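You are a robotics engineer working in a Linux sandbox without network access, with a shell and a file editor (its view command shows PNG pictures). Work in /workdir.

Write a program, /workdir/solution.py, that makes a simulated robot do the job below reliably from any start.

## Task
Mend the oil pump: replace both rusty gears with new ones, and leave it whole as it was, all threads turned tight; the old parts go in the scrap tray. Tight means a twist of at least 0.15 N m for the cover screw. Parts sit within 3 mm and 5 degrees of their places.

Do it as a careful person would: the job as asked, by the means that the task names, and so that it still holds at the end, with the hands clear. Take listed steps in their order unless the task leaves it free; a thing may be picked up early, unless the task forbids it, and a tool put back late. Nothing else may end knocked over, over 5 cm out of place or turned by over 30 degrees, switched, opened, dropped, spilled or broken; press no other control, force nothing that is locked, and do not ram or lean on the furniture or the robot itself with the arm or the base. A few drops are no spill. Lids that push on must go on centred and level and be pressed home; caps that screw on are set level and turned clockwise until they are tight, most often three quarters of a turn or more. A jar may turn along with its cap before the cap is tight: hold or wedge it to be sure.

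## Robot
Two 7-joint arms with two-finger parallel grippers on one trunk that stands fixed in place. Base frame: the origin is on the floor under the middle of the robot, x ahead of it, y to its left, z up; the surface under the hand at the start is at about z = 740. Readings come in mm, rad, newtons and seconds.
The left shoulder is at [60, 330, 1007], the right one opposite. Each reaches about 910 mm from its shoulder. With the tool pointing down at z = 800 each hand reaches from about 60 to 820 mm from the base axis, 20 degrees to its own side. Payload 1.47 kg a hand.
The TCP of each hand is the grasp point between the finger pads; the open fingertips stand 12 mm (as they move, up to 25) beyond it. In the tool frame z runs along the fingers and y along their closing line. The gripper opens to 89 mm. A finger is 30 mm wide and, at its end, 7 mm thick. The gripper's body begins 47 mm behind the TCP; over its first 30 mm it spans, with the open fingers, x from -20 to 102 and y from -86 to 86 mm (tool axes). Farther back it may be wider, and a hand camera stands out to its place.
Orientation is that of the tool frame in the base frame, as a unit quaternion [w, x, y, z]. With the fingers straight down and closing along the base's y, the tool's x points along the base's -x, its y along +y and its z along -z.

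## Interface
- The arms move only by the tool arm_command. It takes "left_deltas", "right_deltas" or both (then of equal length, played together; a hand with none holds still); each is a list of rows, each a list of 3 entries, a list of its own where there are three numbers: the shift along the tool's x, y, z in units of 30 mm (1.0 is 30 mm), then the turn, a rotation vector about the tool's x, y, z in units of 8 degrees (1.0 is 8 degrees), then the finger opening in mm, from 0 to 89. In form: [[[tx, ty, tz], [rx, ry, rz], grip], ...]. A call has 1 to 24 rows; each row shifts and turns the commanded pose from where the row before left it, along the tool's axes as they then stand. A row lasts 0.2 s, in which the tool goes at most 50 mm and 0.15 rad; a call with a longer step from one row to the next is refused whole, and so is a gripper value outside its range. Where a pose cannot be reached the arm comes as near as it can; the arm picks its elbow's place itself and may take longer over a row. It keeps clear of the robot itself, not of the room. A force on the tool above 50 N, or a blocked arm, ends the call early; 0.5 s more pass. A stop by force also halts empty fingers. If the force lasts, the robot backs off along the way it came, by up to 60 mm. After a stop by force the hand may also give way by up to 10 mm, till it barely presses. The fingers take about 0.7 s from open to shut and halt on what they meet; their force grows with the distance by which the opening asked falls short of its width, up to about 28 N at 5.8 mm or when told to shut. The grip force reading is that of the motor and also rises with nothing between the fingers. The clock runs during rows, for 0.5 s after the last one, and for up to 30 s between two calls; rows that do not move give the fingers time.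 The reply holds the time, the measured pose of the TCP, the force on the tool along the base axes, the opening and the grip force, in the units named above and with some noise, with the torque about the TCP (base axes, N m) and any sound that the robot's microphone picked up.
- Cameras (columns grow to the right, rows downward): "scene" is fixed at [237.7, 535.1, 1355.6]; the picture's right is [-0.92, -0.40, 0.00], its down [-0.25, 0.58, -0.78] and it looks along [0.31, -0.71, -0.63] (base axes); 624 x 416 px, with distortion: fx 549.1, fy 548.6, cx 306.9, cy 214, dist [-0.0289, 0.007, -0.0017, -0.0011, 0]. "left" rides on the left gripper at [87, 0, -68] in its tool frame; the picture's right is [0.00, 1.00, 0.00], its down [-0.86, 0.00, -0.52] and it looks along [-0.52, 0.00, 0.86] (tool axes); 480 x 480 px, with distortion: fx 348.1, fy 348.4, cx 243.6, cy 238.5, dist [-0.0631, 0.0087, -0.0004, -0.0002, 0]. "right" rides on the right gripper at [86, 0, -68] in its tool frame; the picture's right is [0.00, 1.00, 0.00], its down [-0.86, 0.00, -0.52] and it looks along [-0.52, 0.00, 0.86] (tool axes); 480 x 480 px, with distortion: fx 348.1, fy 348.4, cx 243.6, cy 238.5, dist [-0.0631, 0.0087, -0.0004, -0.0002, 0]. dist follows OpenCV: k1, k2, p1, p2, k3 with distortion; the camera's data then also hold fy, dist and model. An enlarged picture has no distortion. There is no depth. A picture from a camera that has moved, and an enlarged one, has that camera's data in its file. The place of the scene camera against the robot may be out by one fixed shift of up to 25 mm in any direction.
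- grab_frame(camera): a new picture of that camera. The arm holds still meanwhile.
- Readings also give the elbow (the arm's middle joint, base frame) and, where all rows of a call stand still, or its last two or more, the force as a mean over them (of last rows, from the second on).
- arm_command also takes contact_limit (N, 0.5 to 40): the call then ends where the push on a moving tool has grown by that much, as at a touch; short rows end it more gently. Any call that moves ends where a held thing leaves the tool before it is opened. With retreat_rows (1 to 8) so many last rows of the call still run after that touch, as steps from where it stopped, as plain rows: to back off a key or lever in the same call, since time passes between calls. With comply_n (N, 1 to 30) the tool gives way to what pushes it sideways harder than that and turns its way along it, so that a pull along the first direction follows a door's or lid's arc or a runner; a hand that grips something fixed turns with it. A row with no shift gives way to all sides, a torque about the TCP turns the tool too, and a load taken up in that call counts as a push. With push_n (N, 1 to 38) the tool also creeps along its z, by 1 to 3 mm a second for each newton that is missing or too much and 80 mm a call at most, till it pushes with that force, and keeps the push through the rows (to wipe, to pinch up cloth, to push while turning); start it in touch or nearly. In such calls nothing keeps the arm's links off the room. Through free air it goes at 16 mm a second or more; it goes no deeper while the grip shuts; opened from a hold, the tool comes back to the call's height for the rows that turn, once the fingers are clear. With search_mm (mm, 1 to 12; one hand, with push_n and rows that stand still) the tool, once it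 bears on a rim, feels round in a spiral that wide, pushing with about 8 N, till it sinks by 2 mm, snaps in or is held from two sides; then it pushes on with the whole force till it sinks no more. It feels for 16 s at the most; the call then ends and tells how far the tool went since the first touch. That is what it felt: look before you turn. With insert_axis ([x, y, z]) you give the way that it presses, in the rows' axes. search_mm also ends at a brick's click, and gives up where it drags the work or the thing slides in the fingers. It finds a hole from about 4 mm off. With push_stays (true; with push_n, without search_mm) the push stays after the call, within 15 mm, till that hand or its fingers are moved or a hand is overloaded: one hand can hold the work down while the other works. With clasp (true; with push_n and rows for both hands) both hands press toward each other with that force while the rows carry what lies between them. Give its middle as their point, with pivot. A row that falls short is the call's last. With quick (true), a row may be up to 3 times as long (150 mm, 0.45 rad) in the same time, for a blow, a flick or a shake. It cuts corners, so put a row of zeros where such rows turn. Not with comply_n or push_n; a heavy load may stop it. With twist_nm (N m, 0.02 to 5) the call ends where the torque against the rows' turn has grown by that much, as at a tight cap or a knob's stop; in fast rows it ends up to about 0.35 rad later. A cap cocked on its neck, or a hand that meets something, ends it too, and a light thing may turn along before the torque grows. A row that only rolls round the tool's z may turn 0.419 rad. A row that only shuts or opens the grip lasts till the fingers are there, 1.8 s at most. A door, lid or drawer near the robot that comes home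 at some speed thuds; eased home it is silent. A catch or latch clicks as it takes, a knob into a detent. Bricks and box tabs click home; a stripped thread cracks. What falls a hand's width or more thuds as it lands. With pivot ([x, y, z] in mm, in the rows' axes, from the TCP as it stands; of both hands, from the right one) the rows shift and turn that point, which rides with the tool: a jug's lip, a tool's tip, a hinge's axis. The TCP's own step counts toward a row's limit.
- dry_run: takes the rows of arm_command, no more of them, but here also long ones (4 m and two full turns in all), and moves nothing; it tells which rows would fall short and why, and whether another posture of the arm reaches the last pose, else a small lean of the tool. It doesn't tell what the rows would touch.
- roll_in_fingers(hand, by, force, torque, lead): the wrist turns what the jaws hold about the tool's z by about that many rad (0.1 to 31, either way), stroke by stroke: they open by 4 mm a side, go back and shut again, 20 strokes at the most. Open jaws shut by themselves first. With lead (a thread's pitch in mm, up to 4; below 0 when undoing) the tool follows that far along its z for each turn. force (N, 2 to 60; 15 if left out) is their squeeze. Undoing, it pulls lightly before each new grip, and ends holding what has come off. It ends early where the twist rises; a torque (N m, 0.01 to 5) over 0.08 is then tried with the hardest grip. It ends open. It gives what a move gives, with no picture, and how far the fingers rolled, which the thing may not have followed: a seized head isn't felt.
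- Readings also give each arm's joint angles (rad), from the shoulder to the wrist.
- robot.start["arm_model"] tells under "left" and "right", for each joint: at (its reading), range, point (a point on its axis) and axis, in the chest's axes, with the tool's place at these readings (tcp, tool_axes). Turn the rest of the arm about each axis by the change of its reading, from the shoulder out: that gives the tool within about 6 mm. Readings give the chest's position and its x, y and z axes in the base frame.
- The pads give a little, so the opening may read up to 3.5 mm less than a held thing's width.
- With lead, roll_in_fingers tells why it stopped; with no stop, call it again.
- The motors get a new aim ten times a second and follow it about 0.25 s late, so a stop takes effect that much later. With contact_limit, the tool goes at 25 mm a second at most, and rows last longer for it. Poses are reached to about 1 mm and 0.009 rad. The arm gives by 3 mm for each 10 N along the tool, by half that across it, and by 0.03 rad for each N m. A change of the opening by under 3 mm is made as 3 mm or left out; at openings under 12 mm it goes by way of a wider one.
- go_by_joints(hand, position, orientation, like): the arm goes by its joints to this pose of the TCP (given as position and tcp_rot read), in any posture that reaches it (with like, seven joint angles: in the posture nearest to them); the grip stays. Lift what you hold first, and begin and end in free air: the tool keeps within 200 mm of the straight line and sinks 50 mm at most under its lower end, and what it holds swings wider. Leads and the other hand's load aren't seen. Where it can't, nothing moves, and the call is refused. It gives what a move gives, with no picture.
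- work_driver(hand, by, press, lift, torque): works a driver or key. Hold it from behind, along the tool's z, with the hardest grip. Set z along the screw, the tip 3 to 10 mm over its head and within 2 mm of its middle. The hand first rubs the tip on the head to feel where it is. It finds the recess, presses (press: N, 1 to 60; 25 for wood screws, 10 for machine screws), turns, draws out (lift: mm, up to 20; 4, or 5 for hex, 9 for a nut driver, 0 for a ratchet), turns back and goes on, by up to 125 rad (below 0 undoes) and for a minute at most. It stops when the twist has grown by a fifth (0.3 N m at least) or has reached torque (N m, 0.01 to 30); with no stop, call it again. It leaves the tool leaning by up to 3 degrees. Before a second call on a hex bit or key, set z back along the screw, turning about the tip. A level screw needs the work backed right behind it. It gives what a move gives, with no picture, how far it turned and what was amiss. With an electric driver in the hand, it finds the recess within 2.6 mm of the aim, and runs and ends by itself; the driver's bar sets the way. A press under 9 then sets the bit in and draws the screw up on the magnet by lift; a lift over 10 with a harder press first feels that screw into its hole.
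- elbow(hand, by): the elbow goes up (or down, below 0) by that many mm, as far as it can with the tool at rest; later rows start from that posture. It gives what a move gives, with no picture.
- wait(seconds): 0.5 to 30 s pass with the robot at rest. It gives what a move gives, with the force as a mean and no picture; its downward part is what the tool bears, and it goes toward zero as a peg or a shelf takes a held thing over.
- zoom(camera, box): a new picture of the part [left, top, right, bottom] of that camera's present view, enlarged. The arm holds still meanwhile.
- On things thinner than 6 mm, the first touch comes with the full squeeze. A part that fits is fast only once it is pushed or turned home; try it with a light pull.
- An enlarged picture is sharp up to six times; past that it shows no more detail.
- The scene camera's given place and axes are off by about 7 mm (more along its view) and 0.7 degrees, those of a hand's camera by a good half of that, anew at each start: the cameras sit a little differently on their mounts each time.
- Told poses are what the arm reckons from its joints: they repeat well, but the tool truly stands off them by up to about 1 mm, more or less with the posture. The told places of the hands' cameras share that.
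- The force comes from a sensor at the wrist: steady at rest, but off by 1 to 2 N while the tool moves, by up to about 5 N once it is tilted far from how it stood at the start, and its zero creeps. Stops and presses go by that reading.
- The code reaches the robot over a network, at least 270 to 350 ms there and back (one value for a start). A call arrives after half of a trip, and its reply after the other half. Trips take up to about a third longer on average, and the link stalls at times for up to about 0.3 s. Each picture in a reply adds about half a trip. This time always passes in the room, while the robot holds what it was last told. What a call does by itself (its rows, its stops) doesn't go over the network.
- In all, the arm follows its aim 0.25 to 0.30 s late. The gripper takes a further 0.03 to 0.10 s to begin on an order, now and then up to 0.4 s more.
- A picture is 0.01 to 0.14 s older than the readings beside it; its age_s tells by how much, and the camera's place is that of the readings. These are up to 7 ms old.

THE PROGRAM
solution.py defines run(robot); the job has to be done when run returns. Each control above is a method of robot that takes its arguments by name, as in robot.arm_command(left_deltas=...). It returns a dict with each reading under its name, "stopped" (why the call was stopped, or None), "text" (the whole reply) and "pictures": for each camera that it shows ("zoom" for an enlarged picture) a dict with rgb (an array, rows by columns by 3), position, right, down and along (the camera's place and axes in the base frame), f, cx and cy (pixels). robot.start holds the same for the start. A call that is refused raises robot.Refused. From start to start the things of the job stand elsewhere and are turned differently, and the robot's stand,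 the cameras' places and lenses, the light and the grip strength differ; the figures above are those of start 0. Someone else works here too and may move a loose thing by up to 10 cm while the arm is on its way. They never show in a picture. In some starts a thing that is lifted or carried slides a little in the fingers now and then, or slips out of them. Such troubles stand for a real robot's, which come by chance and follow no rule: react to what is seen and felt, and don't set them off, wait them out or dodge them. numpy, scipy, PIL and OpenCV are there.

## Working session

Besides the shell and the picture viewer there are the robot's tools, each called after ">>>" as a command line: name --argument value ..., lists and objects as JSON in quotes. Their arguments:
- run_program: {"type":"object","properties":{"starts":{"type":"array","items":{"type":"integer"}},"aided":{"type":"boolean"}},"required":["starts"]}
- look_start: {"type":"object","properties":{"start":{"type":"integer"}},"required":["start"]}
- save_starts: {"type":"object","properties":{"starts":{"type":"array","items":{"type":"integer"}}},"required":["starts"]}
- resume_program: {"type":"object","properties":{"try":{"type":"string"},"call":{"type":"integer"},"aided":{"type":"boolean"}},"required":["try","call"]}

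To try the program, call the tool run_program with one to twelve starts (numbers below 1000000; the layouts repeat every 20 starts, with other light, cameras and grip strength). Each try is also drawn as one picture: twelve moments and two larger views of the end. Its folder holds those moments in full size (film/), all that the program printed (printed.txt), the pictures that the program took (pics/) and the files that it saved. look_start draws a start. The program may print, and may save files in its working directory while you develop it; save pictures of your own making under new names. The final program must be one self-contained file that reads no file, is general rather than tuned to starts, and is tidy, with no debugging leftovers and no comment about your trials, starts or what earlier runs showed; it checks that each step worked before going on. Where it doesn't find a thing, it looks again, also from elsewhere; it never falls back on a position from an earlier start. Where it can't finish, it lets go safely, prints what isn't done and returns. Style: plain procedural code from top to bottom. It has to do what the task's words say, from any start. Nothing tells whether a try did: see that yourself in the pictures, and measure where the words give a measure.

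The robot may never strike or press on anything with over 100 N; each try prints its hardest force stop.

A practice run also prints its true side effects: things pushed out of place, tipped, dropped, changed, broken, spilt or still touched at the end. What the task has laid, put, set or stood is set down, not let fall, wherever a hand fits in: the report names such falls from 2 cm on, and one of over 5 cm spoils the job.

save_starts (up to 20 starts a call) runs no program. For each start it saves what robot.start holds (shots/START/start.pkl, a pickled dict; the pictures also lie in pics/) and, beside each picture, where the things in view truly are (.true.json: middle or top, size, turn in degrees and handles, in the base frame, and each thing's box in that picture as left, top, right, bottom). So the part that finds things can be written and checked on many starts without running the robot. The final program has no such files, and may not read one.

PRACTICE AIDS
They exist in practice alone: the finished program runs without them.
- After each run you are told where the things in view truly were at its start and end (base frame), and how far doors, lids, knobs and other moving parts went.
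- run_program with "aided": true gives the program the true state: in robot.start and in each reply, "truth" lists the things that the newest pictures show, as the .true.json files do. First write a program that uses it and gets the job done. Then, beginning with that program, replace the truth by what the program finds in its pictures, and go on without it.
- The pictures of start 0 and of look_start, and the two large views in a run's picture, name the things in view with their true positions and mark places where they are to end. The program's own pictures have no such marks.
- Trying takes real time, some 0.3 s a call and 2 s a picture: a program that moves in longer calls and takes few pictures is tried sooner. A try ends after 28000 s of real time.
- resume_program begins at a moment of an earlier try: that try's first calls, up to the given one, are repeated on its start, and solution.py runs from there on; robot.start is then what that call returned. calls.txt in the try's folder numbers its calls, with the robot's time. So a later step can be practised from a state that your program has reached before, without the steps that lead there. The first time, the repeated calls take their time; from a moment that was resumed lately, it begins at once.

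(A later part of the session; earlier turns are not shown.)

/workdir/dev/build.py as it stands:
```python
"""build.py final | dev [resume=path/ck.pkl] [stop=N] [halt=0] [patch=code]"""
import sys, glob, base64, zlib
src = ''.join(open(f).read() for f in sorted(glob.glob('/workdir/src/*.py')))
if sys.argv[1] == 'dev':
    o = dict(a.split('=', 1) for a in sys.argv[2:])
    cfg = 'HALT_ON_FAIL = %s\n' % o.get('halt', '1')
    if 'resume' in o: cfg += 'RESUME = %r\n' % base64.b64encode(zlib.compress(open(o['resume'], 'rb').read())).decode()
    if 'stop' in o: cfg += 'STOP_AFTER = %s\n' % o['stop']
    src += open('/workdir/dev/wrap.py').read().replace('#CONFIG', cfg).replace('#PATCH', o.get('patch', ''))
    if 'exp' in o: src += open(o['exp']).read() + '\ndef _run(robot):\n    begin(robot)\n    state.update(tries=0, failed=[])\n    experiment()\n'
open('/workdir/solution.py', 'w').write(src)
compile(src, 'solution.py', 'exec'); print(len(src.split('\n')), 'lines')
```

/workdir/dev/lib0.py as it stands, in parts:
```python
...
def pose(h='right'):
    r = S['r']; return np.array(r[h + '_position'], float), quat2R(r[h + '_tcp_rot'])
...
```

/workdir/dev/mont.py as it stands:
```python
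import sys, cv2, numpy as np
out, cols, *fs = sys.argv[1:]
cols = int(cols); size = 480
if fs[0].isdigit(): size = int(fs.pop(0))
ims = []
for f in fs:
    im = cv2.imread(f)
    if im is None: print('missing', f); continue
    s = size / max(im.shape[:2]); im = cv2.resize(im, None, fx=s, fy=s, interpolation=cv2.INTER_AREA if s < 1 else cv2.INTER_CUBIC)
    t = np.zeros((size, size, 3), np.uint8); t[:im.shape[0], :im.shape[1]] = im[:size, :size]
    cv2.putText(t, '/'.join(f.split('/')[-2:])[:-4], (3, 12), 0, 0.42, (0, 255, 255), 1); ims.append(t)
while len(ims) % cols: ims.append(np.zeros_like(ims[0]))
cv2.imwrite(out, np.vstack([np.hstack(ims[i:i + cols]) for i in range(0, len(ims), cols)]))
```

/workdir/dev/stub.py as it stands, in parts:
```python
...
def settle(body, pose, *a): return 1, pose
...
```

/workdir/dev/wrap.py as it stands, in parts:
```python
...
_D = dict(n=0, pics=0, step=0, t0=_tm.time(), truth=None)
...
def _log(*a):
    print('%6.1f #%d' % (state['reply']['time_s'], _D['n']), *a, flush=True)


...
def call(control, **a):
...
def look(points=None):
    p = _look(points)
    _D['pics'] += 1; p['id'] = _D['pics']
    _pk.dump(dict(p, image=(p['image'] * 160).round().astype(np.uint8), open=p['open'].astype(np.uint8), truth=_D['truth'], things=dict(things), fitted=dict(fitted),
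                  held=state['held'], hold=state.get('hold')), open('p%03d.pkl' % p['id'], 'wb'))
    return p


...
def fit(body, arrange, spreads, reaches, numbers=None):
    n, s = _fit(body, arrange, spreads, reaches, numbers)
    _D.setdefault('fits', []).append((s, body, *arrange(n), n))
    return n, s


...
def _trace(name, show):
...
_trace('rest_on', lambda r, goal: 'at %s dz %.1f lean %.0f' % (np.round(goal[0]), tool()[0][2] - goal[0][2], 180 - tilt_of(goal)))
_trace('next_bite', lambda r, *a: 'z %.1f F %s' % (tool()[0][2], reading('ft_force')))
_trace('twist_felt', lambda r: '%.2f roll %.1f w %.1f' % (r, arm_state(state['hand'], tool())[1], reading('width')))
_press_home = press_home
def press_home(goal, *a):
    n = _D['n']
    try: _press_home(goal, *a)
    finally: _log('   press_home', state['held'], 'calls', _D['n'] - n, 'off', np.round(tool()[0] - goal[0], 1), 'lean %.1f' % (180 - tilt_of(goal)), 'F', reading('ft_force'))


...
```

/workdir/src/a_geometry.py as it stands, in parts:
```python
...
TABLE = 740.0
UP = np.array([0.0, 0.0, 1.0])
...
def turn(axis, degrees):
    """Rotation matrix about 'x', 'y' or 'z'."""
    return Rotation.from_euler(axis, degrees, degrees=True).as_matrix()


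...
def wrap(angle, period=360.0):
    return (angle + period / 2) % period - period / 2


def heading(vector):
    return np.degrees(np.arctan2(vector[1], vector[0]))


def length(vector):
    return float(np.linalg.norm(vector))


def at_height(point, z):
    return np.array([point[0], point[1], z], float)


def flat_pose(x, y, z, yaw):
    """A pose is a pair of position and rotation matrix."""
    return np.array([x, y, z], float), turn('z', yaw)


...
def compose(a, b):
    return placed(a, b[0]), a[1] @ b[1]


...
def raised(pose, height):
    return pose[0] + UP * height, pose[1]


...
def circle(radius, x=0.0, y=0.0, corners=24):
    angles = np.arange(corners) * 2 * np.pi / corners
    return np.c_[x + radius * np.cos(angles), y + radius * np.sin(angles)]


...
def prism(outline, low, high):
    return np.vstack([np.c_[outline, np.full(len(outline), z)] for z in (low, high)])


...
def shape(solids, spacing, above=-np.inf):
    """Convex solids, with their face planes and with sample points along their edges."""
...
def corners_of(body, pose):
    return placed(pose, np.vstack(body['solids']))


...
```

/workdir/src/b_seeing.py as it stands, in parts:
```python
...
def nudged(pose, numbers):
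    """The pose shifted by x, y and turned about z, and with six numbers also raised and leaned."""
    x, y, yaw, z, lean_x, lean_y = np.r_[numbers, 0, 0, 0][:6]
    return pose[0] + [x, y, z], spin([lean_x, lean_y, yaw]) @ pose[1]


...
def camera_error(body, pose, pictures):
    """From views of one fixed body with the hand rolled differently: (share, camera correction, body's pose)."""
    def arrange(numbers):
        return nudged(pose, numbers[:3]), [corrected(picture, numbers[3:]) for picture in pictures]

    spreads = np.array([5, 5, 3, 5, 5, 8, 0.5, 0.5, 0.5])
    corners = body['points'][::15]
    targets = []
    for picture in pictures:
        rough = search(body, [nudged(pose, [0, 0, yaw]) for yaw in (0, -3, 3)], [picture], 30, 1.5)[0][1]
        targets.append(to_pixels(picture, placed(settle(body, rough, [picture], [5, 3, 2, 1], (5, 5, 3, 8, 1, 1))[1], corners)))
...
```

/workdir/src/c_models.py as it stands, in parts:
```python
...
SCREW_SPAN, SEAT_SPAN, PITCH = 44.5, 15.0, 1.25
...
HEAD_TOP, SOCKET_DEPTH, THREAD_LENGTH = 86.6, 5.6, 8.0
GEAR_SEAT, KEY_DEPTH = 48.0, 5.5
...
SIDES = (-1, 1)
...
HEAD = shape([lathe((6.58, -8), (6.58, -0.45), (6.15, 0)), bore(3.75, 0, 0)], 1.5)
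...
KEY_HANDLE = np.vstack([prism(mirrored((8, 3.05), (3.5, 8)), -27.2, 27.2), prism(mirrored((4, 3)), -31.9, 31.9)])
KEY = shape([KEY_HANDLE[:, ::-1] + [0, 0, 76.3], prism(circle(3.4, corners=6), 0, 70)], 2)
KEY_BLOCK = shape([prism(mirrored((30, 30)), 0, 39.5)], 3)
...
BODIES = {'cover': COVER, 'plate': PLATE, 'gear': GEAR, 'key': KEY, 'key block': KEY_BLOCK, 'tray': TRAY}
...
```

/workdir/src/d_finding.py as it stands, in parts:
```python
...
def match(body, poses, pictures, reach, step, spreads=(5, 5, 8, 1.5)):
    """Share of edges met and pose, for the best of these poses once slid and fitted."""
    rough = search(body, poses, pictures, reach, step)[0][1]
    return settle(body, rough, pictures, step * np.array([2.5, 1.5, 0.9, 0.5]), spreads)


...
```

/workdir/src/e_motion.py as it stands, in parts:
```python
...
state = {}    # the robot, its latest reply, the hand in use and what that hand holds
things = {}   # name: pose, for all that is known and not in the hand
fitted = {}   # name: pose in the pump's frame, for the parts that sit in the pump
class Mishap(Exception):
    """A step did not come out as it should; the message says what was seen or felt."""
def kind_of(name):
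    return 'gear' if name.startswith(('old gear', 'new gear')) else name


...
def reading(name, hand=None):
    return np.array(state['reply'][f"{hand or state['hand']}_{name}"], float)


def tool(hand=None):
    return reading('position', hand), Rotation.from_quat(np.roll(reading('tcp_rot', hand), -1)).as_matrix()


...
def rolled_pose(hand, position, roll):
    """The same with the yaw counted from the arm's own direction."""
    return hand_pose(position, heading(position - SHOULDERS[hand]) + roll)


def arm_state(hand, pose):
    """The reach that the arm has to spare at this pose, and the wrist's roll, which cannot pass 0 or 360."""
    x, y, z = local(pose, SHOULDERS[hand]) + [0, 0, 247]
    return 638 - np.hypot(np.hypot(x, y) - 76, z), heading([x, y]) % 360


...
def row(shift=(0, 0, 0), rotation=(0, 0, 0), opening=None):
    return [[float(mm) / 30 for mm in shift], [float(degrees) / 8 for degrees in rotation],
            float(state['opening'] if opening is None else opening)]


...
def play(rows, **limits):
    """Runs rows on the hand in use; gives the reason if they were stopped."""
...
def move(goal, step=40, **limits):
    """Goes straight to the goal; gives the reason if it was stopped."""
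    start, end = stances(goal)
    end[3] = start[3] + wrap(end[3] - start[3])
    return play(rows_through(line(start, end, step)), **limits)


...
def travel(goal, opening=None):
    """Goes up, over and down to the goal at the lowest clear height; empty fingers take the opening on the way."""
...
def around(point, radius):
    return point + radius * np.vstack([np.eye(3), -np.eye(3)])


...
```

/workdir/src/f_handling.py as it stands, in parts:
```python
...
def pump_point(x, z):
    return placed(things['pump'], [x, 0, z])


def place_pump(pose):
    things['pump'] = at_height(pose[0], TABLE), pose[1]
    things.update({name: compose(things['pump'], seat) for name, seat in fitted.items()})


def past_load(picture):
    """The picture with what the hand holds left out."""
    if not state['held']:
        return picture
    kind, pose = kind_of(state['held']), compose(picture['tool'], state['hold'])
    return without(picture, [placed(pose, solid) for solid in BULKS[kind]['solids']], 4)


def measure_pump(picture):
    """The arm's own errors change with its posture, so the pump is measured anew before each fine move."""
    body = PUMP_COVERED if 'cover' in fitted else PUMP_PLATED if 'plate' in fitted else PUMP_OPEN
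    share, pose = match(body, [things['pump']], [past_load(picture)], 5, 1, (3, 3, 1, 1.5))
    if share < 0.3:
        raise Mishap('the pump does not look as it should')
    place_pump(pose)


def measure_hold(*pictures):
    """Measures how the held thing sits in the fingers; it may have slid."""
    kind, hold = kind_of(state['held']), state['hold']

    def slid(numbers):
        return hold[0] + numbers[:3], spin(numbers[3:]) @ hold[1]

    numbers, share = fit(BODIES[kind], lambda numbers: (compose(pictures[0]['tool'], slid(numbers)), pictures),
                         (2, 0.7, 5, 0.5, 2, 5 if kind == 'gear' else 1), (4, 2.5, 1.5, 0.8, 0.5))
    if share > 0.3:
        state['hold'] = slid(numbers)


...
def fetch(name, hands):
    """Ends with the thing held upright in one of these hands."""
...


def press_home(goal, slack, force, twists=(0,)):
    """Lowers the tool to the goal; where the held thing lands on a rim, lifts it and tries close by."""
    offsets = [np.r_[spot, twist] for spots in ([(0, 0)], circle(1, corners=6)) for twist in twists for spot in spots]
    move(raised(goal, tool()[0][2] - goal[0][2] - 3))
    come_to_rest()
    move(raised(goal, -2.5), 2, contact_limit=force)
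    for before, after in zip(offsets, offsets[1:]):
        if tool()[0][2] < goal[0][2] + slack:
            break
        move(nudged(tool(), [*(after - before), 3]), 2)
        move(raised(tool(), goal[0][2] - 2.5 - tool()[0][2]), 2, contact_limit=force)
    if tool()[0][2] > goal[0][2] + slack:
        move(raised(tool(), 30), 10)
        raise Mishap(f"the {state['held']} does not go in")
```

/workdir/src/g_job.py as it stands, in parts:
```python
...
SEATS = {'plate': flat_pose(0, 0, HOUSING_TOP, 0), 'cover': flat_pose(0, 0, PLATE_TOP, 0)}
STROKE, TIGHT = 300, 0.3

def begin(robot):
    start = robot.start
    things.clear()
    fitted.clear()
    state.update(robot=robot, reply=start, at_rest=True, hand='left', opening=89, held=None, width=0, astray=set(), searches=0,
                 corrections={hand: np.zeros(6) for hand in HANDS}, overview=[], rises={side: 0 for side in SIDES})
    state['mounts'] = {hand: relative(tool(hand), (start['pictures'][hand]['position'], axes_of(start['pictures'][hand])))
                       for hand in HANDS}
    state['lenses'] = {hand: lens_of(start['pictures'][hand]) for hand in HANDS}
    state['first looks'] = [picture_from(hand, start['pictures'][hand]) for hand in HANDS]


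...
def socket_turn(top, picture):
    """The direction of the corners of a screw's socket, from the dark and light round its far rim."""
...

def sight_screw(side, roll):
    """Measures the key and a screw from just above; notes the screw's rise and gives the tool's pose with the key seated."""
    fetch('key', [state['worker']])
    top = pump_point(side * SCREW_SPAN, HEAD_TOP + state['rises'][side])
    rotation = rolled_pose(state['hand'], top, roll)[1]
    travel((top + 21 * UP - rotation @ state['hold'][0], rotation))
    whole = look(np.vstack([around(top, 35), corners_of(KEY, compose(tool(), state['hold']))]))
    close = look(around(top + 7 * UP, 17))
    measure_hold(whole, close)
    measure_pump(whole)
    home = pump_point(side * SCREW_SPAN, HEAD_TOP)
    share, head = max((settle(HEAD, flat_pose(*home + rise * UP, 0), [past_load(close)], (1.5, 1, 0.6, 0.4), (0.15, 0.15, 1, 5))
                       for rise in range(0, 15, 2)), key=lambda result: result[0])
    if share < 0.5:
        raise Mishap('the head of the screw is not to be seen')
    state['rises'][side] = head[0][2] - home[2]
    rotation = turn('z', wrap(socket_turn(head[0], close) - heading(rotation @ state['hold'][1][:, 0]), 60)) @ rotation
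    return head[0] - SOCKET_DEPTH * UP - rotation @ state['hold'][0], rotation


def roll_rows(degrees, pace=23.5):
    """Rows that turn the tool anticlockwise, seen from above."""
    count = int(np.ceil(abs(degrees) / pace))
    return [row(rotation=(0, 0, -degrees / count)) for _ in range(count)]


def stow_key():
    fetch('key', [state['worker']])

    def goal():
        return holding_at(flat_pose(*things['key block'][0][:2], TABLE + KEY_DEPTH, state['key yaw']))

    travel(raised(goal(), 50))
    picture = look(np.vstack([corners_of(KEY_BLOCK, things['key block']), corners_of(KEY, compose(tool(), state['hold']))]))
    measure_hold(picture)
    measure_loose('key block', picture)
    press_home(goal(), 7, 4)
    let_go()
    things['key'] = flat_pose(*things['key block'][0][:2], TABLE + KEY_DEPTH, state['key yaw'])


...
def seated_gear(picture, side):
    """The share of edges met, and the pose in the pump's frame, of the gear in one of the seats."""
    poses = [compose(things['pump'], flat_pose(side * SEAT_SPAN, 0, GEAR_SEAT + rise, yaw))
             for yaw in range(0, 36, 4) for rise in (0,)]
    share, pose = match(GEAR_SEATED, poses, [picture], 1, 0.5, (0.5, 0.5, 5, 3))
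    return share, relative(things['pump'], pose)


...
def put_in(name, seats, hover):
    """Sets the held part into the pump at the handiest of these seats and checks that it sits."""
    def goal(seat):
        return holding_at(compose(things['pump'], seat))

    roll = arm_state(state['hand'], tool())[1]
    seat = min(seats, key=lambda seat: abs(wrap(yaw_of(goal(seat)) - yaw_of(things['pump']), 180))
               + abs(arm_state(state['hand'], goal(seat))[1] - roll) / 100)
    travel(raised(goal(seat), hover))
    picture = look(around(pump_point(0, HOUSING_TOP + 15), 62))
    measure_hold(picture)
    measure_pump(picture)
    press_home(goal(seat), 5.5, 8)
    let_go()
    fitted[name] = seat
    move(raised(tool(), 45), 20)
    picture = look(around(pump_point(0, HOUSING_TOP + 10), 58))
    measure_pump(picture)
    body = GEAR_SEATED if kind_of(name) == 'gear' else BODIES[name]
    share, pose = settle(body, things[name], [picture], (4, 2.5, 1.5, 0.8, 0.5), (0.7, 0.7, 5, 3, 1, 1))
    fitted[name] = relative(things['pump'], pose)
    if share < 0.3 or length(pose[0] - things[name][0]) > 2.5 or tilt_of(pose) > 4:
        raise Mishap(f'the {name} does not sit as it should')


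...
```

```bash
cd /workdir && python3 - <<'E'
p='src/c_models.py'; s=open(p).read()
s=s.replace("KEY = shape([KEY_HANDLE[:, ::-1] + [0, 0, 76.3], prism(circle(3.4, corners=6), 0, 70)], 2)",
"KEY_SHAFT = np.vstack([prism(circle(3.43, corners=6), 1.2, 70), prism(circle(2.2, corners=6), 0, 70)])\nKEY = shape([KEY_HANDLE[:, ::-1] + [0, 0, 76.3], KEY_SHAFT], 2)")
open(p,'w').write(s)
p='src/f_handling.py'; s=open(p).read()
a=s.index("    numbers, share = fit(BODIES[kind], lambda"); b=s.index("    if share > 0.3:\n        state['hold']")
s=s[:a]+'''    def arrange(numbers):
        return compose(pictures[0]['tool'], slid(numbers)), pictures

    spreads = (2, 0.7, 5, 0.5, 2, 5 if kind == 'gear' else 1)
    guesses = [np.array([x, 0, z, 0, 0, 0], float) for x, z in ((0, 0), (-1.5, 0), (1.5, 0), (0, -3), (0, 3), (0, 6), (0, 9))]
    numbers, share = max((fit(BODIES[kind], arrange, spreads, (2.5, 1.5, 0.8, 0.5), guess) for guess in guesses),
                         key=lambda result: result[1])
'''+s[b:]
open(p,'w').write(s)
E
cat > dev/x1.py <<'E'
def tipoff(goal):
    return np.round(compose(tool(), state['hold'])[0] - compose(goal, state['hold'])[0], 1)
def extra(): return [l for l in state['reply']['text'].split('\n') if not l.startswith(('left', 'right', 'chest', 'time_s', 'stopped'))]
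def tq(tag):
    call('wait', seconds=0.5)
    _log(tag, 'roll %.1f' % arm_state(state['hand'], tool())[1], 'T', reading('wrist_torque').tolist(), 'F', reading('ft_force'), 'z %.1f w %.1f' % (tool()[0][2], reading('width')))
def experiment():
    goal = sight_screw(-1, 60)
    _log('rise', state['rises'], 'goal', goal[0], 'roll', arm_state(state['hand'], goal)[1], state['hold'][0])
    for off in [(0,0,0),(0,0,0),(.8,0,0),(-.8,0,0),(0,.8,0),(0,-.8,0),(1.4,0,0),(-1.4,0,0),(0,1.4,0),(0,-1.4,0),(0,0,7),(0,0,-7),(0,0,14),(0,0,0)]:
        g = nudged(goal, off)
        move(raised(g, 9)); t0 = tipoff(goal)
        st = move(raised(g, -3.5), 2.5, contact_limit=10)
        _log('try', off, 'before', t0, 'tip', tipoff(goal), 'F', reading('ft_force'), bool(st))
        play([row((0, 0, -9))])
    move(raised(goal, 9)); move(raised(goal, -3.5), 2.5, contact_limit=10)
    for i in range(2):
        st = play(roll_rows(240, 24) + [row((0, 0, -8.5)), row()] + roll_rows(-240, 24) + [row((0, 0, 5.5))] * 2, contact_limit=10, twist_nm=1.5)
        _log('stroke', tipoff(goal), 'F', reading('ft_force'), st)
    goal = sight_screw(-1, 300)
    _log('rise', state['rises'], 'goal', goal[0], 'hold', state['hold'][0])
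    move(raised(goal, 9)); move(raised(goal, -3.5), 2.5, contact_limit=10)
    _log('in', tipoff(goal)); tq('zero')
    st = play(roll_rows(-240, 24) + [row((0, 0, -8.5)), row()] + roll_rows(240, 24) + [row((0, 0, 6.5))] * 2, contact_limit=10, twist_nm=0.25)
    _log('stroke', tipoff(goal), 'F', reading('ft_force'), st); tq('zero')
    play([row((0, 0, .5))] + roll_rows(-180, 24)); tq('180')
    for i in range(5):
        play(roll_rows(-10)); tq('+10')
    play(roll_rows(10) + [row((0, 0, -8.5)), row()] + roll_rows(120, 24))
    move(raised(tool(), -12), 2.5, contact_limit=10); tq('again')
    for i in range(22):
        play(roll_rows(-6)); tq('+6')
        if reading('wrist_torque')[2] > 1.2: break
    for i in range(8):
        play(roll_rows(4)); tq('-4')
        if reading('wrist_torque')[2] < 0.05: break
    play([row((0, 0, -15))]); tq('out')
    sight_screw(-1, 200)
    _log('rise', state['rises'], 'hold', state['hold'][0])
E
python3 dev/build.py dev resume=runs/017_start12/ck_09.pkl exp=dev/x1.py
```

```text
1536 lines
```

>>> resume_program --try "017_start12" --call 61 --aided true

```text
start 12: the program ran to its end; ended at 316 s after 129 calls; force stops 0; side effects: op key is still touched; picture: runs/019_start12/film.png
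truly, at the start (base frame, mm): new gear middle [584.0, 78.0, 764.0], turned 119.0 degrees; new gear middle [579.0, 9.0, 764.0], turned -105.0 degrees; wear plate middle [500.0, 80.0, 799.0], turned -90.0 degrees; pump cover middle [500.0, 80.0, 817.0], turned -90.0 degrees; cover screw middle [500.0, 124.0, 806.0], turned -90.0 degrees; cover screw middle [500.0, 36.0, 806.0], turned -90.0 degrees; scrap tray top [575.0, 230.0, 744.0], turned -82.0 degrees; hex key middle [353.0, -40.0, 788.0], turned -128.0 degrees; gear block middle [490.0, -95.0, 755.0], turned -90.0 degrees; copper bearing shell middle [478.0, 490.0, 760.0], turned 180.0 degrees; silver bearing shell middle [522.0, 490.0, 760.0], turned 180.0 degrees; key block middle [353.0, -40.0, 760.0], turned -128.0 degrees; shell board middle [500.0, 525.0, 751.0], turned -180.0 degrees; rod flange nut middle [390.0, 510.0, 746.0], turned -73.0 degrees; short wrist pin middle [500.0, 565.0, 757.0], turned -90.0 degrees; scrap tray middle [575.0, 230.0, 755.0], turned -82.0 degrees
truly, at the end (base frame, mm): new gear middle [584.0, 78.0, 764.0], turned 119.0 degrees; new gear middle [579.0, 9.0, 764.0], turned -105.0 degrees; wear plate middle [500.0, 80.0, 799.0], turned -90.0 degrees; pump cover middle [500.0, 80.0, 817.0], turned -90.0 degrees; cover screw middle [500.0, 124.0, 806.0], turned 179.0 degrees; cover screw middle [500.0, 35.0, 806.0], turned -90.0 degrees; hex key middle [499.0, 125.0, 888.0], turned -5.0 degrees; scrap tray middle [575.0, 230.0, 755.0], turned -82.0 degrees; key block middle [352.0, -40.0, 760.0], turned -128.0 degrees; gear block middle [490.0, -95.0, 755.0], turned -90.0 degrees; leaflet middle [791.0, 9.0, 873.0], turned -83.0 degrees; silver bearing shell middle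 [522.0, 490.0, 760.0], turned 180.0 degrees; shell board middle [500.0, 525.0, 751.0], turned -180.0 degrees
ll 61.8 T [-0.01, 0.02, 0.03] F [ 0.1  0.1 -0.4] z 896.4 w 15.6
 259.8 #147 +6 roll 55.4 T [0.03, 0.01, 0.02] F [ 0.  -0.2 -0.1] z 896.3 w 15.6
 262.2 #149 +6 roll 49.5 T [0.03, 0.01, 0.03] F [ 0.  -0.2 -0.5] z 896.1 w 15.6
 264.8 #151 +6 roll 43.3 T [0.0, 0.01, 0.03] F [-0.2  0.2  0.1] z 896.3 w 15.6
 267.1 #153 +6 roll 37.5 T [0.03, 0.0, 0.03] F [ 0.2 -0.3  0.2] z 896.1 w 15.6
 269.5 #155 +6 roll 31.8 T [0.05, 0.0, 0.02] F [ 0.  -0.5  0. ] z 896.3 w 15.6
 271.9 #157 +6 roll 25.5 T [0.03, 0.02, 0.02] F [ 0.2 -0.3 -0.3] z 896.1 w 15.6
 274.2 #159 +6 roll 19.7 T [0.01, -0.03, 0.02] F [-0.2 -0.1 -0.4] z 896.4 w 15.6
 276.6 #161 +6 roll 13.5 T [-0.04, 0.03, 0.02] F [ 0.1  0.3 -0.5] z 896.3 w 15.6
 279.0 #163 +6 roll 7.2 T [0.0, 0.09, 0.02] F [ 0.5  0.  -0.2] z 896.1 w 15.6
 281.3 #165 +6 roll 1.3 T [-0.01, -0.03, 0.02] F [-0.3  0.1 -0.3] z 896.0 w 15.6
 283.7 #167 +6 roll 355.3 T [0.0, 0.0, 0.02] F [-0.1  0.  -0.3] z 895.8 w 15.6
 286.1 #169 +6 roll 349.4 T [0.0, 0.05, 0.02] F [0.3 0.1 0. ] z 896.6 w 15.6
 288.4 #171 +6 roll 343.4 T [-0.03, 0.05, 0.03] F [ 0.3  0.2 -0.5] z 896.6 w 15.6
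 290.8 #173 +6 roll 337.4 T [0.01, 0.05, 0.03] F [ 0.2  0.  -0.3] z 896.4 w 15.6
 293.2 #175 +6 roll 331.8 T [0.0, 0.06, 0.02] F [0.7 0.3 0.1] z 896.3 w 15.6
 295.5 #177 +6 roll 325.3 T [0.08, 0.02, 0.02] F [0.2 0.2 0. ] z 896.3 w 15.6
 297.9 #179 +6 roll 319.3 T [0.01, -0.04, 0.03] F [ 0.   0.4 -0.2] z 896.3 w 15.6
 300.3 #181 +6 roll 315.1 T [0.06, 0.01, 0.03] F [ 0.1 -0.2  0.1] z 896.2 w 15.6
 302.6 #183 -4 roll 319.3 T [-0.03, 0.02, 0.02] F [0.1 0.5 0.1] z 896.1 w 15.6
 305.0 #185 out roll 319.3 T [-0.02, 0.04, 0.01] F [ 0.2  0.2 -0.4] z 910.8 w 15.6
 315.0 #190    measure_hold  KEY pic [122, 123] share 0.81 [498.8, 124.6, 846.7] yaw -5.2 tilt 0.3 n [-0.86, -0.44, 2.56, 0.4, -0.07, 0.02]  0.4s
 315.0 #190         truth [('cover screw', [500.0, 124.0, 806.0], 179.0, 0), ('hex key', [499.0, 125.0, 888.0], -5.0, 0)]
 315.0 #190    measure_pump  PUMP_COVERED pic [122] share 0.74 [500.0, 80.3, 741.3] yaw -90.2 tilt 0.0 n   0.1s
 315.0 #190         truth [('wear plate', [500.0, 80.0, 799.0], -90.0, 0), ('pump cover', [500.0, 80.0, 817.0], -90.0, 0)]
 315.0 #190    sight_screw  HEAD pic [123] share 0.87 [500.2, 124.7, 828.0] yaw -0.0 tilt 0.0 n   24.5s
 315.0 #190         truth [('cover screw', [500.0, 124.0, 806.0], 179.0, 0), ('pump cover', [500.0, 80.0, 817.0], -90.0, 0)]
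 315.0 #190 rise {-1: np.float64(1.3736225084850275), 1: 0} hold [-1.4  0.2 70. ]
 315.0 #190 END real 569
```

```bash
cd /workdir && cut -c1-230 runs/019_start12/printed.txt | head -52
```

```text
 128.9 #66    measure_hold  KEY pic [118, 119] share 0.70 [499.3, 126.5, 848.8] yaw -144.8 tilt 0.7 n [-0.02, 0.77, -0.12, -0.69, -0.37, -0.01]  0.4s
 128.9 #66         truth [('hex key', [500.0, 126.0, 891.0], -145.0, 0), ('cover screw', [500.0, 124.0, 806.0], -90.0, 0)]
 128.9 #66    measure_pump  PUMP_COVERED pic [118] share 0.71 [499.3, 80.3, 739.8] yaw -90.1 tilt 0.0 n   0.1s
 128.9 #66         truth [('wear plate', [500.0, 80.0, 799.0], -90.0, 0), ('pump cover', [500.0, 80.0, 817.0], -90.0, 0)]
 128.9 #66    sight_screw  HEAD pic [119] share 0.90 [499.3, 124.9, 826.3] yaw 0.0 tilt 0.0 n   14.8s
 128.9 #66         truth [('cover screw', [500.0, 124.0, 806.0], -90.0, 0), ('pump cover', [500.0, 80.0, 817.0], -90.0, 0)]
 128.9 #66 rise {-1: np.float64(-0.3021957048836157), 1: 0} goal [499.9 124.5 889.3] roll 85.18828195564089 [-0.   0.8 68.6]
 134.2 #68 try (0, 0, 0) before [-1.  -0.4  8.5] tip [ 0.2 -0.3  3.3] F [ 0.1  0.5 -0.7] True
 138.6 #71 try (0, 0, 0) before [-0.2  0.3  9.1] tip [-0.1 -0.4  0. ] F [-3.3  1.9  7.5] False
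 142.7 #74 try (0.8, 0, 0) before [ 0.3 -0.1  9.4] tip [ 0.9 -0.2  4.3] F [-0.2 -0.1 -0.2] True
 146.8 #77 try (-0.8, 0, 0) before [-1.3 -0.4  8.6] tip [-0.5 -0.1  0. ] F [-1.  -0.1  5.3] False
 151.2 #80 try (0, 0.8, 0) before [0.5 0.2 9. ] tip [-0.3  0.2  0.1] F [-1.9 -0.4  5.7] False
 155.4 #83 try (0, -0.8, 0) before [ 0.5 -1.1  9.8] tip [ 0.8 -0.5  4.8] F [ 0.1 -0.1  0.6] True
 159.6 #86 try (1.4, 0, 0) before [1.5 0.8 9.3] tip [ 1.7 -0.2  5. ] F [-0.2  0.4  0.2] True
 163.8 #89 try (-1.4, 0, 0) before [-1.3  0.3 10. ] tip [-0.5 -0.   0.2] F [-0.9  1.9  7.2] False
 167.8 #92 try (0, 1.4, 0) before [-0.1  1.4  8.9] tip [0.4 1.2 4.8] F [ 0.6 -0.2  0.2] True
 171.9 #95 try (0, -1.4, 0) before [ 0.2 -2.   8.7] tip [ 0.7 -2.1  4.9] F [ 0.1  0.  -0.3] True
 176.2 #98 try (0, 0, 7) before [-0.6  0.   9.4] tip [ 0.1 -0.2  3.6] F [-0.1 -0.1  0.6] True
 180.6 #101 try (0, 0, -7) before [0.  0.3 9.4] tip [ 0.1 -0.2  3.4] F [ 0.4 -0.4 -0.4] True
 185.4 #104 try (0, 0, 14) before [ 0.2 -0.8  9.7] tip [ 1.1 -1.1  4.8] F [0.2 0.4 0.9] True
 189.6 #107 try (0, 0, 0) before [ 0.  -0.   8.9] tip [-0.4  0.2 -0.1] F [-2.   0.9  5.3] False
 199.5 #111 stroke [ 0.1 -0.5  4.1] F [ 0.   0.1 -0.5] stopped in row 24 (left hand): the force on the tool changed by as much as was asked; the commanded pose now lies on the row's line, as far along as the tool got
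 205.4 #112 stroke [ 0.1 -0.4  3.9] F [-1.3  0.2  2.5] None
 214.8 #117    measure_hold  KEY pic [120, 121] share 0.74 [499.0, 125.2, 846.7] yaw 94.5 tilt 0.8 n [-0.48, -0.12, -1.18, 0.06, -0.28, 0.1]  0.4s
 214.8 #117         truth [('cover screw', [500.0, 125.0, 807.0], 147.0, 0), ('hex key', [499.0, 125.0, 889.0], 95.0, 1)]
 214.8 #117    measure_pump  PUMP_COVERED pic [120] share 0.77 [499.4, 80.5, 740.0] yaw -90.0 tilt 0.0 n   0.1s
 214.8 #117         truth [('wear plate', [500.0, 80.0, 799.0], -90.0, 0), ('pump cover', [500.0, 80.0, 817.0], -90.0, 0)]
 214.8 #117    sight_screw  HEAD pic [121] share 0.88 [499.6, 125.0, 827.3] yaw -0.0 tilt 0.0 n   24.3s
 214.8 #117         truth [('cover screw', [500.0, 125.0, 807.0], 147.0, 0), ('pump cover', [500.0, 80.0, 817.0], -90.0, 0)]
 214.8 #117 rise {-1: np.float64(0.7121798385919647), 1: 0} goal [498.7 125.2 889.1] hold [-0.5  0.7 67.4]
 219.7 #119 in [ 0. -0. -0.]
 221.0 #120 zero roll 323.6 T [0.02, 0.12, 0.01] F [-1.8  1.   5.7] z 889.1 w 15.6
 224.5 #121 stroke [-1.7  0.8 -0.5] F [ 0.5 -0.6  0.8] stopped in row 12 (left hand): the force on the tool changed by as much as was asked; the commanded pose now lies on the row's line, as far along as the tool got
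 225.8 #122 zero roll 83.4 T [0.0, 0.04, 0.09] F [ 0.  -0.1  0.6] z 888.6 w 15.6
 230.8 #124 180 roll 317.5 T [0.06, 0.17, 1.51] F [-5.1  1.   0.4] z 888.9 w 33.8
 233.1 #126 +10 roll 317.4 T [0.06, 0.01, 1.45] F [-5.   0.4  0.6] z 888.9 w 33.8
 235.5 #128 +10 roll 317.4 T [-0.02, 0.0, 1.4] F [-5.4  1.3  2.1] z 888.9 w 33.8
 237.8 #130 +10 roll 317.4 T [-0.15, -0.3, 1.3] F [-4.7  1.3 -0.7] z 888.9 w 33.8
 240.2 #132 +10 roll 317.2 T [-0.06, 0.0, 1.38] F [-5.4  0.8  0.8] z 888.9 w 33.8
 242.6 #134 +10 roll 317.4 T [-0.1, -0.15, 1.38] F [-5.5  1.8  1.5] z 888.9 w 33.8
 248.0 #137 again roll 85.3 T [0.01, 0.04, 0.02] F [ 0.3 -0.1  0.4] z 896.5 w 15.6
 250.3 #139 +6 roll 79.5 T [0.01, 0.0, 0.03] F [ 0.1  0.2 -0.1] z 896.5 w 15.6
 252.7 #141 +6 roll 73.4 T [0.05, 0.0, 0.03] F [-0.2 -0.4  0.3] z 896.5 w 15.6
 255.1 #143 +6 roll 67.6 T [-0.01, -0.01, 0.02] F [ 0.   0.1 -0.1] z 896.5 w 15.6
 257.4 #145 +6 roll 61.8 T [-0.01, 0.02, 0.03] F [ 0.1  0.1 -0.4] z 896.4 w 15.6
 259.8 #147 +6 roll 55.4 T [0.03, 0.01, 0.02] F [ 0.  -0.2 -0.1] z 896.3 w 15.6
 262.2 #149 +6 roll 49.5 T [0.03, 0.01, 0.03] F [ 0.  -0.2 -0.5] z 896.1 w 15.6
 264.8 #151 +6 roll 43.3 T [0.0, 0.01, 0.03] F [-0.2  0.2  0.1] z 896.3 w 15.6
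 267.1 #153 +6 roll 37.5 T [0.03, 0.0, 0.03] F [ 0.2 -0.3  0.2] z 896.1 w 15.6
 269.5 #155 +6 roll 31.8 T [0.05, 0.0, 0.02] F [ 0.  -0.5  0. ] z 896.3 w 15.6
 271.9 #157 +6 roll 25.5 T [0.03, 0.02, 0.02] F [ 0.2 -0.3 -0.3] z 896.1 w 15.6
 274.2 #159 +6 roll 19.7 T [0.01, -0.03, 0.02] F [-0.2 -0.1 -0.4] z 896.4 w 15.6
```

```bash
cd /workdir && python3 dev/mont.py /tmp/m.png 2 720 runs/019_start12/f122_PUMP* runs/019_start12/f120_PUMP*; grep -i -E 'sound|heard|crack' runs/019_start12/moves.txt | head; grep -E '#12[1-4] ' runs/019_start12/moves.txt | cut -c1-330
```

```text
 224.5 #121 left arm_ rows 24 {'contact_limit': 10, 'twist_nm': 0.25} p [498.3, 125.1, 888.6] roll 83.3 lean 0.1 F [0.5, -0.6, 0.8] T [0.03, 0.02, 0.1] w 15.6 gf 28 | stopped in row 12 (left hand): the force on the tool changed by as much as was asked; the commanded pose now l | 
 225.8 #122 left wait rows 0 {'seconds': 0.5} p [498.3, 125.1, 888.6] roll 83.4 lean 0.1 F [0.0, -0.1, 0.6] T [0.0, 0.04, 0.09] w 15.6 gf 28 |  | 
 229.5 #123 left arm_ rows 9  p [497.9, 126.3, 888.9] roll 317.7 lean 0.4 F [-5.6, -0.2, 1.3] T [0.12, 0.31, 1.65] w 33.4 gf 28 |  | 
 230.8 #124 left wait rows 0 {'seconds': 0.5} p [498.0, 126.3, 888.9] roll 317.5 lean 0.4 F [-5.1, 1.0, 0.4] T [0.06, 0.17, 1.51] w 33.8 gf 27 |  | 
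```

View /tmp/m.png

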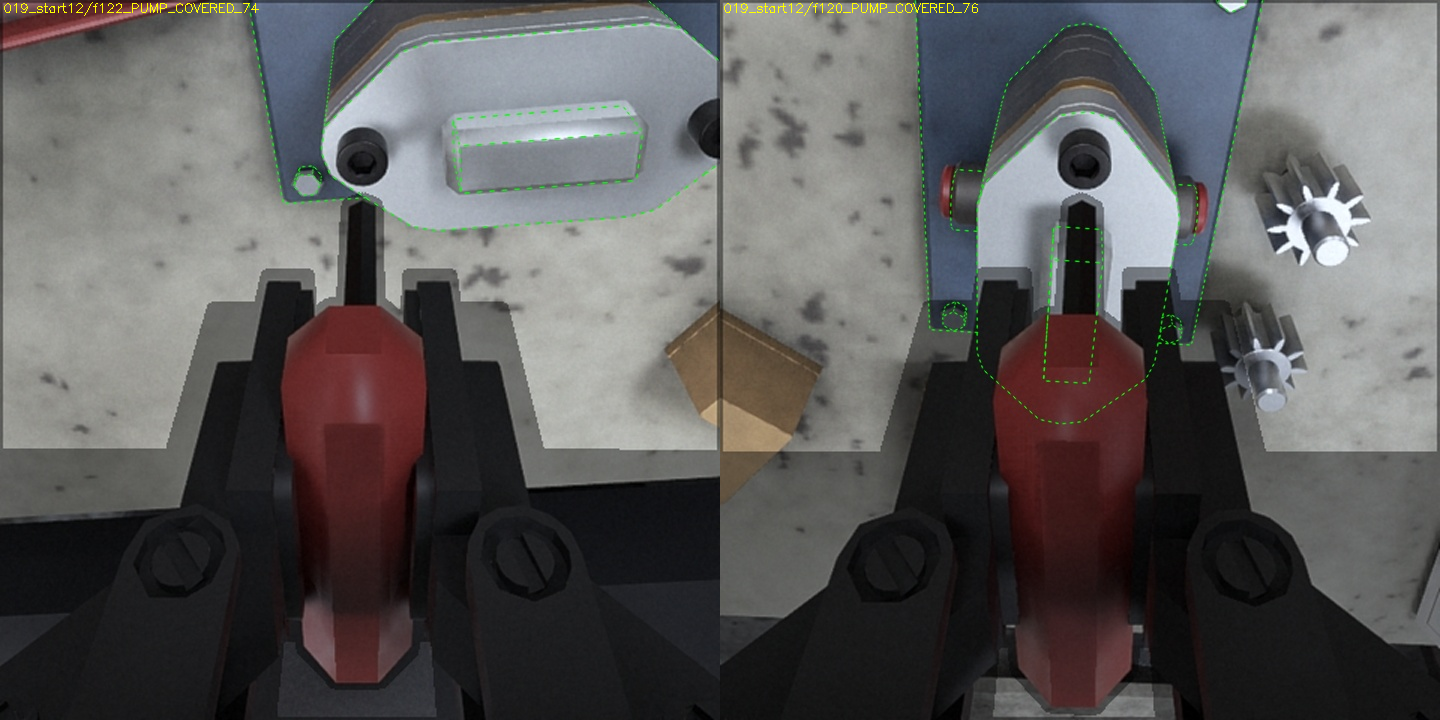

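```bash
cd /workdir && python3 - <<'E'
p='src/f_handling.py'; s=open(p).read()
s=s.replace("    things['pump'] = at_height(pose[0], TABLE), pose[1]\n    things.update({name: compose(things['pump'], seat) for name, seat in fitted.items()})",
"    things['pump'] = pose\n    things.update({name: compose(pose, seat) for name, seat in fitted.items()})")
s=s.replace("    share, pose = match(body, [things['pump']], [past_load(picture)], 5, 1, (3, 3, 1, 1.5))",
"    known = at_height(things['pump'][0], TABLE), things['pump'][1]\n    share, pose = match(body, [known], [past_load(picture)], 5, 1, (3, 3, 1, 0.3))")
a=s.index('def press_home')
s=s[:a]+'''def roll_rows(degrees):
    """Rows that turn the tool anticlockwise, seen from above."""
    count = int(np.ceil(abs(degrees) / 24))
    return [row(rotation=(0, 0, -degrees / count)) for _ in range(count)]


def wriggle_rows(depth, twist):
    """Rows that go down while twisting to and fro, which eases a part past its chamfer."""
    down = [row((0, 0, depth / 2))]
    return roll_rows(twist) + roll_rows(-2 * twist) + down + roll_rows(2 * twist) + roll_rows(-twist) + down


def press_home(goal, slack, force, twist):
    """Lowers the tool to the goal; where the held thing lands on a rim, wriggles it, then tries close by."""
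    def lower():
        move(raised(tool(), goal[0][2] - 2.5 - tool()[0][2]), 2.5, contact_limit=force)
        return tool()[0][2] < goal[0][2] + slack

    move(raised(goal, tool()[0][2] - goal[0][2] - 3))
    move(raised(goal, -2.5), 2.5, contact_limit=force)
    if tool()[0][2] < goal[0][2] + slack:
        return
    for shift in [(0, 0), *circle(1.3, corners=6)]:
        if any(shift):
            move(raised(nudged(goal, shift), tool()[0][2] - goal[0][2] + 3))
            if lower():
                return
        play([row((0, 0, 1.2))] + wriggle_rows(1.2, twist) + [row((0, 0, -1.5))])
        if lower():
            return
    move(raised(tool(), 30), 10)
    raise Mishap(f"the {state['held']} does not go in")
'''
open(p,'w').write(s)

p='src/g_job.py'; s=open(p).read()
a=s.index('def roll_rows'); b=s.index('def stow_key')
s=s[:a]+'''def twist_felt():
    """The torque with which the screw resists a clockwise turn."""
    return float(reading('wrist_torque')[2]) - state['torque zero']


def unwind():
    """Turns the tool until the key is slack in the socket."""
    for _ in range(8):
        if abs(twist_felt()) < 0.06:
            break
        play(roll_rows(np.sign(twist_felt()) * 1.5 + 22 * twist_felt()))


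def next_bite(way):
    """After a stroke, draws the key out, turns it back and sets it in again; tells whether it went to the due depth."""
    unwind()
    before, shortfall = state['seat'], 0.3 * (4 - reading('ft_force')[2])
    play([row((0, 0, -10)), row()] + roll_rows(-way * STROKE) + [row((0, 0, 7.6 + shortfall))] + wriggle_rows(2.4, 10))
    state['seat'] = tool()[0][2] + 0.3 * reading('ft_force')[2] * 0
    return state['seat'] < before + way * STROKE / 720 * PITCH + 1.6 and reading('ft_force')[2] < 9


def set_key_in(goal):
    state['torque zero'] = float(reading('wrist_torque')[2])
    press_home(goal, 1.8, 8, 10)
    state['seat'] = tool()[0][2]


def draw_key_out():
    unwind()
    play([row((0, 0, -15)), row()])


def undo_screw(side):
    """Turns a screw out of its thread, with a stroke to spare, and leaves it standing in the cover."""
    turned_through = False
    for _ in range(8):
        goal = sight_screw(side, 60)
        if turned_through and state['rises'][side] > THREAD_LENGTH - 1.3:
            return
        set_key_in(goal)
        for _ in range(max(2, int(np.ceil((THREAD_LENGTH - state['rises'][side]) / PITCH * 360 / STROKE + 1)))):
            turned_through = not play(roll_rows(STROKE), twist_nm=1.2) and next_bite(1)
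            state['rises'][side] = min(state['rises'][side] + PITCH * STROKE / 360, THREAD_LENGTH)
            if not turned_through:
                break
        draw_key_out()
    raise Mishap('the screw does not come out')


def tighten_screw(side):
    """Runs a screw in until its twist is well above the least asked, and sees that its head is down."""
    tight = False
    for _ in range(8):
        goal = sight_screw(side, 300)
        if tight and state['rises'][side] < 1.3:
            return
        set_key_in(goal)
        for _ in range(13):
            stopped = play(roll_rows(-STROKE), twist_nm=TIGHT)
            for _ in range(3):
                if 0.12 < twist_felt() < TIGHT:
                    play(roll_rows(-8))
            tight = twist_felt() >= TIGHT
            if tight or stopped or not next_bite(-1):
                break
        state['rises'][side] = max(0, state['rises'][side] + state['seat'] - goal[0][2] - state['rises'][side] * tight)
        draw_key_out()
    raise Mishap('the screw does not go down')


'''+s[b:]
s=s.replace("STROKE, TIGHT = 300, 0.3","STROKE, TIGHT = 240, 0.3")
s=s.replace("press_home(goal(), 7, 4)","press_home(goal(), 7, 4, 5)").replace("press_home(goal(seat), 5.5, 8)","press_home(goal(seat), 3.5, 8, 8 if kind_of(name) == 'gear' else 2)")
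open(p,'w').write(s)
E
```

```text
(no output)
```

```bash
cd /workdir && python3 - <<'E'
p='src/g_job.py'; s=open(p).read()
a=s.index('def sight_screw'); b=s.index('def stow_key')
s=s[:a]+'''def sight_screw(side, roll):
    """Measures the key and a screw from just above; gives how far the screw is out and the tool's pose with the key in it."""
    if state['held'] == 'key' and (length(state['hold'][0][:2]) > 2.5 or not 60 < state['hold'][0][2] < 82):
        stow_key()
    fetch('key', [state['worker']])
    home = pump_point(side * SCREW_SPAN, HEAD_TOP)
    rotation = rolled_pose(state['hand'], home, roll)[1]
    travel((home + 29 * UP - rotation @ state['hold'][0], rotation))
    whole = look(np.vstack([around(home, 35), corners_of(KEY, compose(tool(), state['hold']))]))
    close = look(around(home + 14 * UP, 20))
    measure_hold(whole, close)
    measure_pump(whole)
    home = pump_point(side * SCREW_SPAN, HEAD_TOP)
    share, head = max((settle(HEAD, flat_pose(*home + rise * UP, 0), [past_load(close)], (1.5, 1, 0.6, 0.4), (0.15, 0.15, 1, 5))
                       for rise in range(0, 15, 2)), key=lambda result: result[0])
    if share < 0.5:
        raise Mishap('the head of the screw is not to be seen')
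    rotation = turn('z', wrap(socket_turn(head[0], close) - heading(rotation @ state['hold'][1][:, 0]), 60)) @ rotation
    return head[0][2] - home[2], (head[0] - SOCKET_DEPTH * UP - rotation @ state['hold'][0], rotation)


def twist_felt():
    """The torque with which the screw resists a clockwise turn."""
    return float(reading('wrist_torque')[2]) - state['torque zero']


def set_key_in(goal):
    state['torque zero'] = float(reading('wrist_torque')[2])
    press_home(goal, 1.8, 8, 10)
    state['seat'] = tool()[0][2]


def unwind():
    """Turns the tool until the key is slack in the socket."""
    for _ in range(8):
        if abs(twist_felt()) > 0.06:
            play(roll_rows(1.5 * np.sign(twist_felt()) + 22 * twist_felt()))


def next_bite(way):
    """After a stroke, draws the key out, turns it back and sets it in again; tells whether it went to the due depth."""
    unwind()
    shortfall = 0.3 * (4 - reading('ft_force')[2])
    play([row((0, 0, -10)), row()] + roll_rows(-way * STROKE) + [row((0, 0, 7.6 + shortfall))] + wriggle_rows(2.4, 10))
    before, state['seat'] = state['seat'], tool()[0][2]
    return state['seat'] < before + 1.6 + 0.4 * way


def draw_key_out():
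    unwind()
    play([row((0, 0, -15)), row()])


def undo_screw(side):
    """Turns a screw out of its thread, with a stroke to spare, and leaves it standing in the cover."""
    turned_through = False
    for _ in range(8):
        rise, goal = sight_screw(side, 60)
        if turned_through and rise > THREAD_LENGTH - 1.3:
            return
        set_key_in(goal)
        strokes = max(2, int(np.ceil((THREAD_LENGTH - rise) / PITCH * 360 / STROKE + 1)))
        turned_through = all(not play(roll_rows(STROKE), twist_nm=1.2) and (stroke == strokes - 1 or next_bite(1))
                             for stroke in range(strokes))
        draw_key_out()
    raise Mishap('the screw does not come out')


def tighten_screw(side):
    """Runs a screw in until its twist is well above the least asked, and sees that its head is down."""
    tight = False
    for _ in range(8):
        rise, goal = sight_screw(side, 300)
        if tight and rise > 1.3:
            raise Mishap('the screw binds before it is home')
        if tight:
            return
        set_key_in(goal)
        for _ in range(13):
            stopped = play(roll_rows(-STROKE), twist_nm=TIGHT)
            for _ in range(3):
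                if 0.12 < twist_felt() < TIGHT:
                    play(roll_rows(-8))
            tight = twist_felt() >= TIGHT
            if tight or stopped or not next_bite(-1):
                break
        draw_key_out()
    raise Mishap('the screw does not go down')


'''+s[b:]
s=s.replace(", overview=[], rises={side: 0 for side in SIDES})",", overview=[])")
s=s.replace("""    poses = [compose(things['pump'], flat_pose(side * SEAT_SPAN, 0, GEAR_SEAT + rise, yaw))
             for yaw in range(0, 36, 4) for rise in (0,)]""","""    poses = [compose(things['pump'], flat_pose(side * SEAT_SPAN, 0, GEAR_SEAT, yaw)) for yaw in range(0, 36, 4)]""")
open(p,'w').write(s)
p='dev/wrap.py'; s=open(p).read()
s=s.replace("_trace('next_bite', lambda r, *a: 'z %.1f F %s' % (tool()[0][2], reading('ft_force')))","_trace('next_bite', lambda r, *a: '%s %s F %s T %.2f' % (r, np.round(tool()[0], 1), reading('ft_force'), twist_felt()))\n_trace('sight_screw', lambda r, *a: 'rise %.1f roll %.0f hold %s' % (r[0], arm_state(state['hand'], r[1])[1], np.round(state['hold'][0], 1)))")
s=s.replace("_trace('twist_felt', lambda r: '%.2f roll %.1f w %.1f' % (r, arm_state(state['hand'], tool())[1], reading('width')))",
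"_unwind = unwind\ndef unwind():\n    t, r, w, n = twist_felt(), arm_state(state['hand'], tool())[1], reading('width'), _D['n']; _unwind()\n    if n != _D['n']: _log('   unwind from %.2f roll %.1f w %.1f to %.2f roll %.1f calls %d' % (t, r, w, twist_felt(), arm_state(state['hand'], tool())[1], _D['n'] - n))")
s=s.replace("'off', np.round(tool()[0] - goal[0], 1), 'lean","'off', np.round(tool()[0] - goal[0], 1), 'tip', np.round(compose(tool(), state['hold'])[0] - compose(goal, state['hold'])[0], 1), 'lean")
open(p,'w').write(s)
E
python3 dev/build.py dev
```

```text
1577 lines
```

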